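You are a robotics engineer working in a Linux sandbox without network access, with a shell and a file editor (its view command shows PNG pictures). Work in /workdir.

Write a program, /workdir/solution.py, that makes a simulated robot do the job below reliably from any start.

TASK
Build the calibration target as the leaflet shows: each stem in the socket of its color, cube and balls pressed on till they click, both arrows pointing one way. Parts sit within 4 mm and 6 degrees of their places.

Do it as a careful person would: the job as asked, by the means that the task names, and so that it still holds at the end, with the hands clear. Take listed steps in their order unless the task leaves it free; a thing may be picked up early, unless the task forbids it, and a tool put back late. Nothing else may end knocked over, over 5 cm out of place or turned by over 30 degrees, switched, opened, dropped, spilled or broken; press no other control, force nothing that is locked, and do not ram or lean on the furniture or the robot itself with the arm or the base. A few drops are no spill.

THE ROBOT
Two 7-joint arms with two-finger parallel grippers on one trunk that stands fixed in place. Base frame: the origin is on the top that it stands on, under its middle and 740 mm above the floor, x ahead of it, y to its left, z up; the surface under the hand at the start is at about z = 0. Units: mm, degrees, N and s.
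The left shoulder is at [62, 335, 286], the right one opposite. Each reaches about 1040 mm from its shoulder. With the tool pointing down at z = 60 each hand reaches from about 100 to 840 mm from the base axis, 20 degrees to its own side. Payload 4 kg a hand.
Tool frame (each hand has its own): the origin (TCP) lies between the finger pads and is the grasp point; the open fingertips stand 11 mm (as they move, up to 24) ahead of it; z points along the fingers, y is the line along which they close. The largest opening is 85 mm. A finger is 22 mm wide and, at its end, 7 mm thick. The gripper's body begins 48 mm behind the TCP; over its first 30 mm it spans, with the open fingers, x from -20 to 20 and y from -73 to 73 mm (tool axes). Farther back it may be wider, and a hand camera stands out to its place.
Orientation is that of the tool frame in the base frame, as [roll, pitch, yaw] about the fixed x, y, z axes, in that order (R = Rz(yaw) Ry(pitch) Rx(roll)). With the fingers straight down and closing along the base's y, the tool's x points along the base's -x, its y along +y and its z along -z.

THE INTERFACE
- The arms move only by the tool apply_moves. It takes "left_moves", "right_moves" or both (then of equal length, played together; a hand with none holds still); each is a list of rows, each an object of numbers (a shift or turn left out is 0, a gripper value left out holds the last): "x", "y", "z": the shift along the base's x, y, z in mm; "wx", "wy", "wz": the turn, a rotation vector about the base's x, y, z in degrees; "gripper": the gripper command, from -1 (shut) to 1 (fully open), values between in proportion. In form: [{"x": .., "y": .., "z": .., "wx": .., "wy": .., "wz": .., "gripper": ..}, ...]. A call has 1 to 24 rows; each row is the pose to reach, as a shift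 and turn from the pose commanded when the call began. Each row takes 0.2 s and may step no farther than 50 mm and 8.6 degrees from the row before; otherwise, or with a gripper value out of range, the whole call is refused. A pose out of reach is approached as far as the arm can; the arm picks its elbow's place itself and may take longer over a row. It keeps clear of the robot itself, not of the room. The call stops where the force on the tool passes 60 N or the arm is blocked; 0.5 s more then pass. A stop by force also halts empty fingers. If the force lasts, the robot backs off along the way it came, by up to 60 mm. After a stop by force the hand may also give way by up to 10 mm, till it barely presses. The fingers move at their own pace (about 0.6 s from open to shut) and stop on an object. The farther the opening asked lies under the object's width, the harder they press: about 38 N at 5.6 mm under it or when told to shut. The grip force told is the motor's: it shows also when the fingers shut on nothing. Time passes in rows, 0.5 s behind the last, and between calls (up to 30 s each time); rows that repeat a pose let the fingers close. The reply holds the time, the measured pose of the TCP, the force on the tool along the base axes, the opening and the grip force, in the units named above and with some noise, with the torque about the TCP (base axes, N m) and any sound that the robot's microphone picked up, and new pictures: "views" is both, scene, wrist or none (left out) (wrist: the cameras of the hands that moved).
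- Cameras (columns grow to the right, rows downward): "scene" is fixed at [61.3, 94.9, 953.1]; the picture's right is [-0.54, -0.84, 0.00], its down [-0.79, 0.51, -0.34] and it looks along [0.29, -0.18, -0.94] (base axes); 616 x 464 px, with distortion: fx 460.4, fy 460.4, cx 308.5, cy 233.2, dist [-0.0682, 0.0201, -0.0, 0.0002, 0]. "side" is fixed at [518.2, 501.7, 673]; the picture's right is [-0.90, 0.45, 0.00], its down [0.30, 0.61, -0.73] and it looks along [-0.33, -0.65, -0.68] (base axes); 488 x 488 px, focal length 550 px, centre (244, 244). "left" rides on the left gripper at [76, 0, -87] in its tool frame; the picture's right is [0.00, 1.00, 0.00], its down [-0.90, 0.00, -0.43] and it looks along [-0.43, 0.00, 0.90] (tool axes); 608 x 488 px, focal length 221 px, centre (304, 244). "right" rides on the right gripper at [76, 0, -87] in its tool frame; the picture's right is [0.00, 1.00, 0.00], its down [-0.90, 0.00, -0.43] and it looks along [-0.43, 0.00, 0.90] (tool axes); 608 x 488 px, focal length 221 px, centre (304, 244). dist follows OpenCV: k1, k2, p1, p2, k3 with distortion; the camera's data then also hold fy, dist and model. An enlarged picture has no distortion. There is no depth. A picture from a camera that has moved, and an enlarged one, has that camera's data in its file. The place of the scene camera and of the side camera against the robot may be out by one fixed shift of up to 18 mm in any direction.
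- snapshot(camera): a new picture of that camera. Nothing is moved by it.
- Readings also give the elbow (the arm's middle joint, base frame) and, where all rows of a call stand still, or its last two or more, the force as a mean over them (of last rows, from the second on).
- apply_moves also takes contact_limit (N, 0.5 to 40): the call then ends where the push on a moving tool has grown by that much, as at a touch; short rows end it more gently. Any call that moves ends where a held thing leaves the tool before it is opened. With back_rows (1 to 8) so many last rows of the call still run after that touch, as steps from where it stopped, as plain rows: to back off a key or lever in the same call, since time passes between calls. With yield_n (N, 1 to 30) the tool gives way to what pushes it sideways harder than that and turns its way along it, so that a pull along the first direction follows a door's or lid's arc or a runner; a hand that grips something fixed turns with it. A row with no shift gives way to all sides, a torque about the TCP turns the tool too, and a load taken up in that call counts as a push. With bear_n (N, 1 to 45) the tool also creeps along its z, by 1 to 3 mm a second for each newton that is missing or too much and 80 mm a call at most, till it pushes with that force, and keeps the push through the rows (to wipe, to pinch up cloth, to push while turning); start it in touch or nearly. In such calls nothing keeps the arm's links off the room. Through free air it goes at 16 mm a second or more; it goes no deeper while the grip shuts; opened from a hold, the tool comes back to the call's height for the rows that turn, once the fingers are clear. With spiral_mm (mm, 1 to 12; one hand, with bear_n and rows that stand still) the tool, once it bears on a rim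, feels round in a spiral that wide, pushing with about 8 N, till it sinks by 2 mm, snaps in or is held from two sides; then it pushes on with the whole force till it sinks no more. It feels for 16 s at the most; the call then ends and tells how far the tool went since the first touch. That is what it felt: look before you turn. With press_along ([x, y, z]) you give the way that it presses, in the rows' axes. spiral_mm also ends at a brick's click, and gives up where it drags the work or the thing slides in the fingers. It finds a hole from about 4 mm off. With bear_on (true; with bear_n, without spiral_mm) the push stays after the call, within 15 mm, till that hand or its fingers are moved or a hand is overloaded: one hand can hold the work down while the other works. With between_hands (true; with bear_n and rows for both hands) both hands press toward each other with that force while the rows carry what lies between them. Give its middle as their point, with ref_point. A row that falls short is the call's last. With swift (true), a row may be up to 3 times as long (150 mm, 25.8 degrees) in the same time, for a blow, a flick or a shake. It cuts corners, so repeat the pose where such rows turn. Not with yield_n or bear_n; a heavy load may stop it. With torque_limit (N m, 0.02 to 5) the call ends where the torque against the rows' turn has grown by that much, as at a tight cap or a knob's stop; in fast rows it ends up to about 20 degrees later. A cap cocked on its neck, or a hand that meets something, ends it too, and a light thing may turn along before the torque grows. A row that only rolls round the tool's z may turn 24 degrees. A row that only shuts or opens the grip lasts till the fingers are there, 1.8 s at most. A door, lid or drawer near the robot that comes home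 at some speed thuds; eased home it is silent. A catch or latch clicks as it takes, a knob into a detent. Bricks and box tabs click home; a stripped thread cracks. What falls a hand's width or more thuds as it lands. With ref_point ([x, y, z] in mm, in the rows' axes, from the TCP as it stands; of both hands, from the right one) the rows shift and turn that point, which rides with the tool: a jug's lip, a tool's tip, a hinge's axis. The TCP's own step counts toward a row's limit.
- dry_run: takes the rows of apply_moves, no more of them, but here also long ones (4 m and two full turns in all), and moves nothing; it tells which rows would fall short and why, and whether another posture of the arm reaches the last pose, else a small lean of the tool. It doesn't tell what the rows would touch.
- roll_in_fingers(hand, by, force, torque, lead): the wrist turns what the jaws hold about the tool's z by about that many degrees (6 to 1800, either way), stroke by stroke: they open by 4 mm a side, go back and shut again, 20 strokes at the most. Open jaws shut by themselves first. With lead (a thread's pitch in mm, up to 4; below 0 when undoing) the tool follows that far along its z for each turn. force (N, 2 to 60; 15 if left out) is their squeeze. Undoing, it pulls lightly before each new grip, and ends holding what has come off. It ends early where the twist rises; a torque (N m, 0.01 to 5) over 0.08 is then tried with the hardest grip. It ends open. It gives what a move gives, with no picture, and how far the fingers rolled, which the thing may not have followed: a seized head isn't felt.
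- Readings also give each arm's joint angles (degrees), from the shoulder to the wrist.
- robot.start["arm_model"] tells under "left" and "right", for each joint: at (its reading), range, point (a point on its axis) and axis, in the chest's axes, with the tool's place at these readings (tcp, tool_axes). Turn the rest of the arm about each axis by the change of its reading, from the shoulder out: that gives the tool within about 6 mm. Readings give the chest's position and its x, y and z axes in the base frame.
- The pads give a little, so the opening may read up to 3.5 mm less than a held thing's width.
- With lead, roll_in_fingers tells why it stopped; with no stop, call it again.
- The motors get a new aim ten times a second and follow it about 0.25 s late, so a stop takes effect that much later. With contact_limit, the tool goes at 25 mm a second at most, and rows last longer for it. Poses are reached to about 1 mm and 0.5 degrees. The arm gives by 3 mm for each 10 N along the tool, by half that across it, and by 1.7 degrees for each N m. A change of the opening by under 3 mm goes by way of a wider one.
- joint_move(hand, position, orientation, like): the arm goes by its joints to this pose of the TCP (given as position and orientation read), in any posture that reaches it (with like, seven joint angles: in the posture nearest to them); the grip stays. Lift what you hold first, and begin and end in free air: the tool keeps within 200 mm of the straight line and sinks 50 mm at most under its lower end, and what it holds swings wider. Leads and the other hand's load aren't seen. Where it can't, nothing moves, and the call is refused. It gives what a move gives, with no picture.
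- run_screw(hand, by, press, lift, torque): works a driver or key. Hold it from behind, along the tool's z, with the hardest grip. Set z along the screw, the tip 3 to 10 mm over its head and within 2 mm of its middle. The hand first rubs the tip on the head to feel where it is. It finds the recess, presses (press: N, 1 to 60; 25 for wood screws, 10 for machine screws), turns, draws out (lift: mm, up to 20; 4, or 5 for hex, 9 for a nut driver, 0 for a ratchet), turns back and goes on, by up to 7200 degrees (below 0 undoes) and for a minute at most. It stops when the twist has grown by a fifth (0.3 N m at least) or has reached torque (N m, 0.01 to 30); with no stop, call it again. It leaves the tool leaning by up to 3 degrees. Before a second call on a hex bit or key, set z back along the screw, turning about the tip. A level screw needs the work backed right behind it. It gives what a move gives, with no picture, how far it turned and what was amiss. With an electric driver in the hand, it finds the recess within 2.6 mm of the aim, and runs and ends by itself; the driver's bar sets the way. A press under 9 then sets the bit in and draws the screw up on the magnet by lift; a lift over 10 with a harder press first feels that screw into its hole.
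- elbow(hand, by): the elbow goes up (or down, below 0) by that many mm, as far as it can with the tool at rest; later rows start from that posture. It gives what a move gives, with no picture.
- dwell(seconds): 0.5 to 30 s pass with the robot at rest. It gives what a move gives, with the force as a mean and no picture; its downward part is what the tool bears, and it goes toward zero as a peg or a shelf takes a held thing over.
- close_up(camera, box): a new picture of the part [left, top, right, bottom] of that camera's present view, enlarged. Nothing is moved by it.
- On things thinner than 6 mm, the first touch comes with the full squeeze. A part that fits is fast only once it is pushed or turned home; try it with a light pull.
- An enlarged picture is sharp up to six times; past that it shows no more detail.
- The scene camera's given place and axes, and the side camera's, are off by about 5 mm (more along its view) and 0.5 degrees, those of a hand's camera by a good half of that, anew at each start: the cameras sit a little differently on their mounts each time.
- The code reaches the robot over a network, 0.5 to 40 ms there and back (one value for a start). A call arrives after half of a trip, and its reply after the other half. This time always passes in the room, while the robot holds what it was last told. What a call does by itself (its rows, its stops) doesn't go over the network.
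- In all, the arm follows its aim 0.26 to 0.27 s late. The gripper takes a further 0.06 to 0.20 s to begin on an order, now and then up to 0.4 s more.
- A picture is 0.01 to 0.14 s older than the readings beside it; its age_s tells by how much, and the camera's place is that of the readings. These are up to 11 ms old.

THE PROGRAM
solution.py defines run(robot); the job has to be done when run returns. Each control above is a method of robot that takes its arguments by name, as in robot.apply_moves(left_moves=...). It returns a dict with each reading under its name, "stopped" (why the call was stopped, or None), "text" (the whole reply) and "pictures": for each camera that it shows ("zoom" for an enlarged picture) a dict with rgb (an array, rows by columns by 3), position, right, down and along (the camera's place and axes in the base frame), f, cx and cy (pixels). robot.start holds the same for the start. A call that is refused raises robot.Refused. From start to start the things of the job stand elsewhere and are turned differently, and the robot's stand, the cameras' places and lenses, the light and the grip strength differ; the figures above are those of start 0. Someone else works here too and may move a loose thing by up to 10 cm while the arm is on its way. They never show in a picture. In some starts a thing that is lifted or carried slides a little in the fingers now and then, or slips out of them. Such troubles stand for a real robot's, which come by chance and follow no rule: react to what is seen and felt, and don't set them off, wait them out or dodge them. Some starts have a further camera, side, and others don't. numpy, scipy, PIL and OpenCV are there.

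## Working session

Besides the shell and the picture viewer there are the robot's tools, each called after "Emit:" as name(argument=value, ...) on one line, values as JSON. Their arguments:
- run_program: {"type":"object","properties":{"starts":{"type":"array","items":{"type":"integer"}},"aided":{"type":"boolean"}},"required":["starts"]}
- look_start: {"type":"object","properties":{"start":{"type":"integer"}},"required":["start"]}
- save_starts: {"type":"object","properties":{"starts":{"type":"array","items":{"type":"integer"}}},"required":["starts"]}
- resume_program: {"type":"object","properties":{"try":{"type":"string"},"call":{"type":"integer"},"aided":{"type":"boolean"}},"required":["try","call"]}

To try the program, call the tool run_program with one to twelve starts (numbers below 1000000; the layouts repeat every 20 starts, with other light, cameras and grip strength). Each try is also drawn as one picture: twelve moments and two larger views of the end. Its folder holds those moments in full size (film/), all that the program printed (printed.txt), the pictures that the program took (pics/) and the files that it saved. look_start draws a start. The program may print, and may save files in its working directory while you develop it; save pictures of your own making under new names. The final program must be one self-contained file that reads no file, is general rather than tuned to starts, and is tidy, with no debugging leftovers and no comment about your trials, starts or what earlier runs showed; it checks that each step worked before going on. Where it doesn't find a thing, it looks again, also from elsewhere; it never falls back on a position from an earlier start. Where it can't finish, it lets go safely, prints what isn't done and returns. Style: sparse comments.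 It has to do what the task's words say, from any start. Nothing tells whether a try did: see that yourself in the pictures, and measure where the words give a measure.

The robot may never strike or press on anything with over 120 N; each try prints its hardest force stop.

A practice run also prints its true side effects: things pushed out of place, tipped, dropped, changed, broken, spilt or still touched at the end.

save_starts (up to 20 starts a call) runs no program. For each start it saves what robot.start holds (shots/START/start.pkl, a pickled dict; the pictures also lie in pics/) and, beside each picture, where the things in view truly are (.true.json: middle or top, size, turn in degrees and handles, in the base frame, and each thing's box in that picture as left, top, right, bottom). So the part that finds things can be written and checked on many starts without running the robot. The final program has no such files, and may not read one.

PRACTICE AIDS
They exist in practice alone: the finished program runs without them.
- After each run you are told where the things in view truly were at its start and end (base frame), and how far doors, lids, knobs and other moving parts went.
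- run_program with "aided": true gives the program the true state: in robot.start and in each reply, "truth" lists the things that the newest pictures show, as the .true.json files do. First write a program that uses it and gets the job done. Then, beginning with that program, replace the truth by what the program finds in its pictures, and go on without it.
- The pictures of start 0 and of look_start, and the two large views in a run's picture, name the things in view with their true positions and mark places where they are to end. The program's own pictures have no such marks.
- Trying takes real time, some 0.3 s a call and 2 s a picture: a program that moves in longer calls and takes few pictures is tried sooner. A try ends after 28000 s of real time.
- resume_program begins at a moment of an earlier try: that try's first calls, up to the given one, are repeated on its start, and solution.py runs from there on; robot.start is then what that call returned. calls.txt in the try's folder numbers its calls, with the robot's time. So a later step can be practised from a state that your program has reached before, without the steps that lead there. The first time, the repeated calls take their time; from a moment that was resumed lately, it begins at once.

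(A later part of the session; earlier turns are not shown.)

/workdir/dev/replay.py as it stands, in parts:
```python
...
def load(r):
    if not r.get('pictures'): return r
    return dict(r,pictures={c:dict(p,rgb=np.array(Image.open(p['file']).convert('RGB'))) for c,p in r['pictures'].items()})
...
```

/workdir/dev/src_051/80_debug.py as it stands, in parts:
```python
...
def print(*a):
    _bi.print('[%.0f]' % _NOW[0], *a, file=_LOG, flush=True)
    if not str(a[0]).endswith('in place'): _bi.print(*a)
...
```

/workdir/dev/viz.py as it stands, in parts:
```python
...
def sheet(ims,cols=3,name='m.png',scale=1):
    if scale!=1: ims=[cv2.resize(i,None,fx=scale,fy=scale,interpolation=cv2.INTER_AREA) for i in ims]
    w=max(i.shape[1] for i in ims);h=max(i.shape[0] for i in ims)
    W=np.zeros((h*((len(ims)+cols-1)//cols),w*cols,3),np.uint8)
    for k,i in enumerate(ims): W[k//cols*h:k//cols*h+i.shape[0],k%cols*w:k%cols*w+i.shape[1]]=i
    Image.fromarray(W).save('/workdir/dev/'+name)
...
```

View /workdir/dev/ends.png

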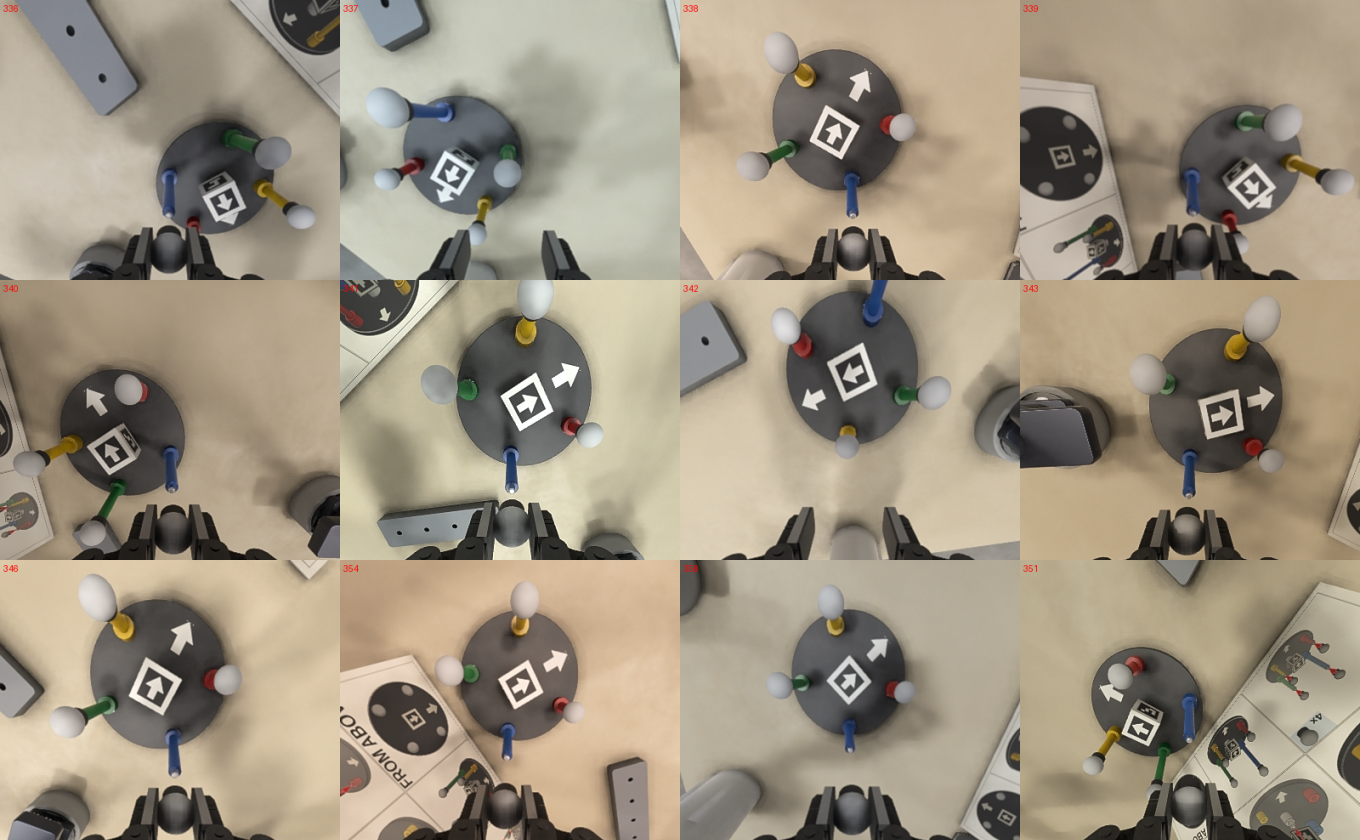

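```bash
cd /workdir/dev; python3 - <<'EOF'
from viz import *
import json
d='/workdir/runs/053_start340/pics/'
names=('076_zoom','079_zoom','087_zoom','093_zoom','100_zoom','123_zoom','142_right','143_zoom','191_zoom')
for n in names:
    j=json.load(open(d+n+'.json')); print(n,j['position'],j['along'])
sheet([np.array(Image.open(d+n+'.png').convert('RGB')) for n in names],3,scale=.7)
EOF
sed -n 60,125p ../runs/053_start340/calls.txt | awk '{printf "%s:%s:%s ",$1,$2,$4}'
```

```text
076_zoom [406.7, -536.8, 119.3] [-0.3201, 0.2895, -0.9021]
079_zoom [406.7, -537.9, 144.1] [-0.3198, 0.2894, -0.9022]
087_zoom [292.0, -28.3, 189.4] [0.2332, -0.3572, -0.9044]
093_zoom [303.8, -47.6, 215.2] [0.1316, -0.2137, -0.968]
100_zoom [305.6, -49.8, 211.4] [0.1327, -0.2172, -0.9671]
123_zoom [308.2, -54.3, 209.1] [0.1277, -0.1997, -0.9715]
142_right [299.8, -541.2, 201.8] [0.2804, 0.3205, -0.9048]
143_zoom [300.0, -541.1, 201.9] [0.2802, 0.3211, -0.9047]
191_zoom [289.3, -29.6, 188.4] [0.2371, -0.3522, -0.9054]
60:72.5:apply_moves 61:73.4:apply_moves 62:74.3:apply_moves 63:75.2:apply_moves 64:77.3:apply_moves 65:77.3:close_up 66:78.8:apply_moves 67:78.8:close_up 68:79.0:dry_run 69:80.1:apply_moves 70:85.1:apply_moves 71:85.1:snapshot 72:85.8:apply_moves 73:86.6:apply_moves 74:86.6:close_up 75:88.0:apply_moves 76:89.2:apply_moves 77:91.4:apply_moves 78:92.5:apply_moves 79:92.5:close_up 80:93.9:apply_moves 81:94.9:apply_moves 82:97.0:apply_moves 83:97.8:apply_moves 84:98.5:apply_moves 85:98.5:close_up 86:99.9:apply_moves 87:100.8:apply_moves 88:103.0:apply_moves 89:104.1:apply_moves 90:104.1:close_up 91:105.7:apply_moves 92:107.4:apply_moves 93:108.3:apply_moves 94:109.0:apply_moves 95:109.0:close_up 96:110.5:apply_moves 97:111.4:apply_moves 98:113.6:apply_moves 99:114.4:apply_moves 100:114.4:close_up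 101:115.8:apply_moves 102:117.8:apply_moves 103:118.5:apply_moves 104:119.2:apply_moves 105:119.2:close_up 106:119.3:dry_run 107:120.1:apply_moves 108:125.0:apply_moves 109:126.1:apply_moves 110:127.3:apply_moves 111:128.0:apply_moves 112:128.7:apply_moves 113:129.7:apply_moves 114:130.6:apply_moves 115:131.9:apply_moves 116:133.5:apply_moves 117:134.4:apply_moves 118:135.1:apply_moves 119:135.2:dry_run 120:135.2:dry_run 121:138.8:apply_moves 122:138.8:snapshot 123:139.3:close_up 124:140.3:apply_moves 125:141.0:apply_moves 
```

View /workdir/dev/m.png

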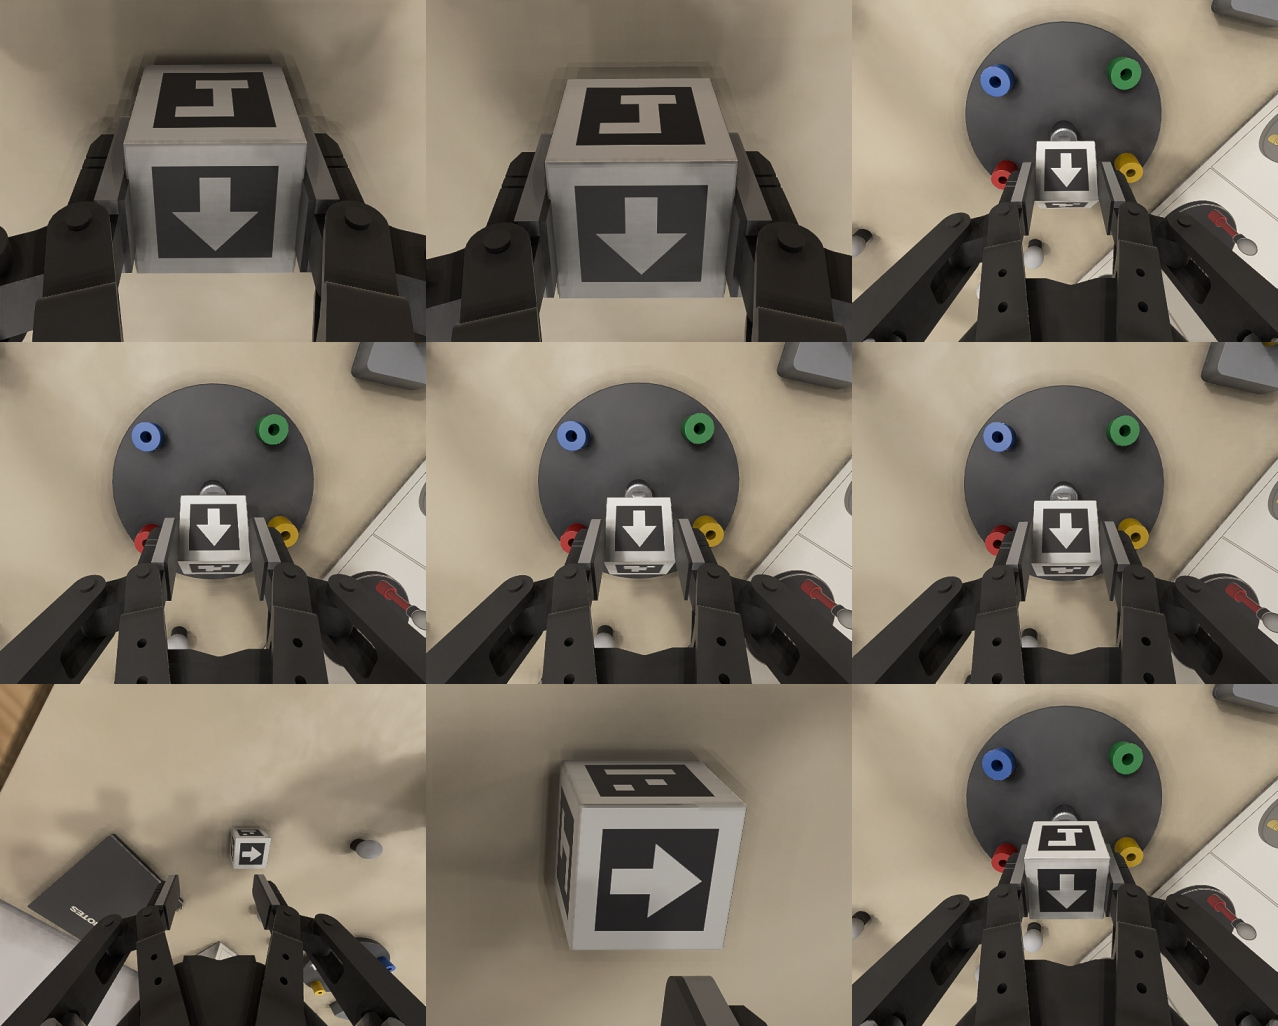

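```bash
cd /workdir; md5sum solution.py dev/final_052.py runs/052_start324/solution.py runs/053_start351/solution.py; grep -nE '^\s*#' solution.py | cut -c1-150; for r in 052_start326 053_start346; do ls runs/$r/pics/*.png | xargs -n1 basename | awk -F_ '$1>255' | tr '\n' ' '; echo; done
```

```text
9a7c33696414038a9f65736133073ceb  solution.py
9a7c33696414038a9f65736133073ceb  dev/final_052.py
9a7c33696414038a9f65736133073ceb  runs/052_start324/solution.py
9a7c33696414038a9f65736133073ceb  runs/053_start351/solution.py
18:# The base: origin on the table under its middle, x along its arrow.
24:# The parts: origin in the middle of the lower end, z up, the cube's x along its arrow.
40:# ---------------------------------------------------------------- geometry
113:# ---------------------------------------------------------------- pictures
160:# ---------------------------------------------------------------- outlines
161:# An outline lists visible edge points in the part's frame. Each row holds the point,
162:# the tangent, the outward direction and the tone: 1 where the inside is the brighter
163:# side, -1 where it is the darker, 0 where it may be either.
280:# ---------------------------------------------------------------- fitting outlines to edges
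424:# ---------------------------------------------------------------- finding things on the table
638:# ---------------------------------------------------------------- the arms
652:# Palm, camera, the two boxes on the wrist and the wrist itself.
764:            # A turn past half a round must go on the same way.
853:# ---------------------------------------------------------------- the parts
1099:# ---------------------------------------------------------------- the job
1139:    # Getting about
1238:    # Finding things
1307:        # The arms keep clear of the robot's own body by themselves.
1436:    # Choosing how to hold a part
1539:    # Taking and fitting a part
262_zoom.png 264_zoom.png 274_scene.png 277_left.png 282_right.png 288_right.png 289_zoom.png 306_right.png 307_zoom.png 313_scene.png 316_left.png 321_right.png 328_right.png 329_zoom.png 337_zoom.png 339_zoom.png 343_right.png 345_zoom.png 352_zoom.png 372_left.png 373_zoom.png 379_zoom.png 381_zoom.png 385_left.png 387_zoom.png 395_zoom.png 404_right.png 405_zoom.png 406_zoom.png 413_zoom.png 414_right.png 418_zoom.png 419_right.png 423_zoom.png 424_right.png 446_scene.png 449_left.png 454_right.png 459_right.png 460_zoom.png 461_zoom.png 468_zoom.png 469_right.png 475_zoom.png 476_right.png 480_zoom.png 481_right.png 503_right.png 504_zoom.png 514_zoom.png 516_zoom.png 520_right.png 522_zoom.png 530_zoom.png 531_zoom.png 532_zoom.png 533_zoom.png 534_zoom.png 535_zoom.png 
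256_left.png 258_zoom.png 264_zoom.png 275_right.png 276_zoom.png 284_zoom.png 286_zoom.png 290_right.png 292_zoom.png 299_zoom.png 304_right.png 305_zoom.png 316_zoom.png 318_zoom.png 322_right.png 324_zoom.png 332_zoom.png 337_right.png 338_zoom.png 352_right.png 353_zoom.png 359_scene.png 363_left.png 368_right.png 373_right.png 374_zoom.png 382_zoom.png 384_zoom.png 388_right.png 390_zoom.png 396_zoom.png 397_zoom.png 398_zoom.png 399_zoom.png 400_zoom.png 401_zoom.png 
```

```bash
cd /workdir/dev; python3 - <<'EOF'
from viz import *
a='/workdir/runs/052_start326/pics/';b='/workdir/runs/053_start346/pics/'
sheet([np.array(Image.open(f+'.png').convert('RGB')) for f in (a+'289_zoom',a+'307_zoom',a+'413_zoom',a+'468_zoom',b+'338_zoom',b+'352_right')],3,scale=.6)
EOF
```

```text
(no output)
```

View /workdir/dev/m.png

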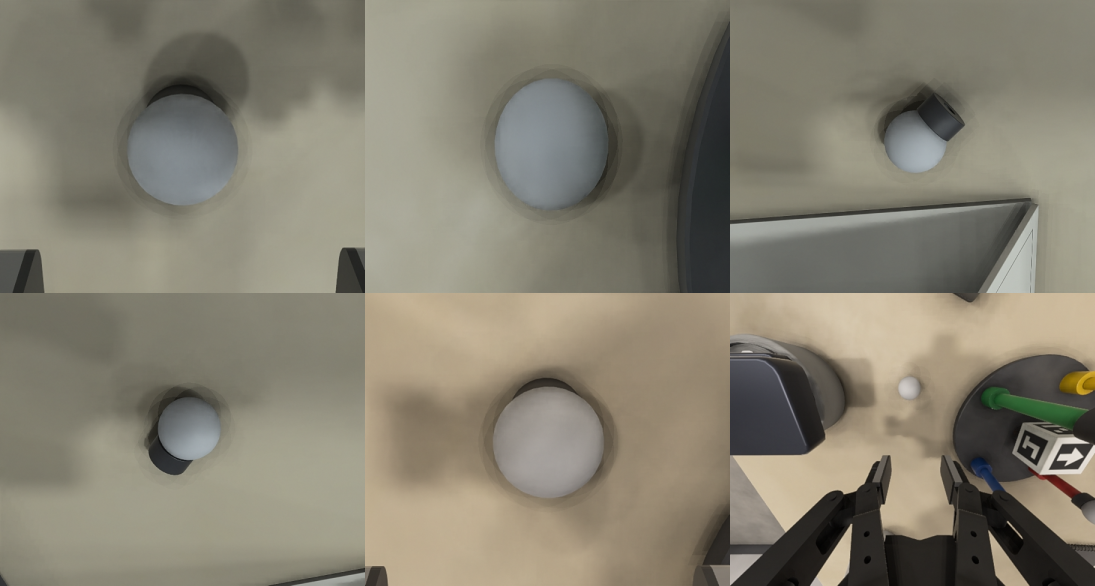

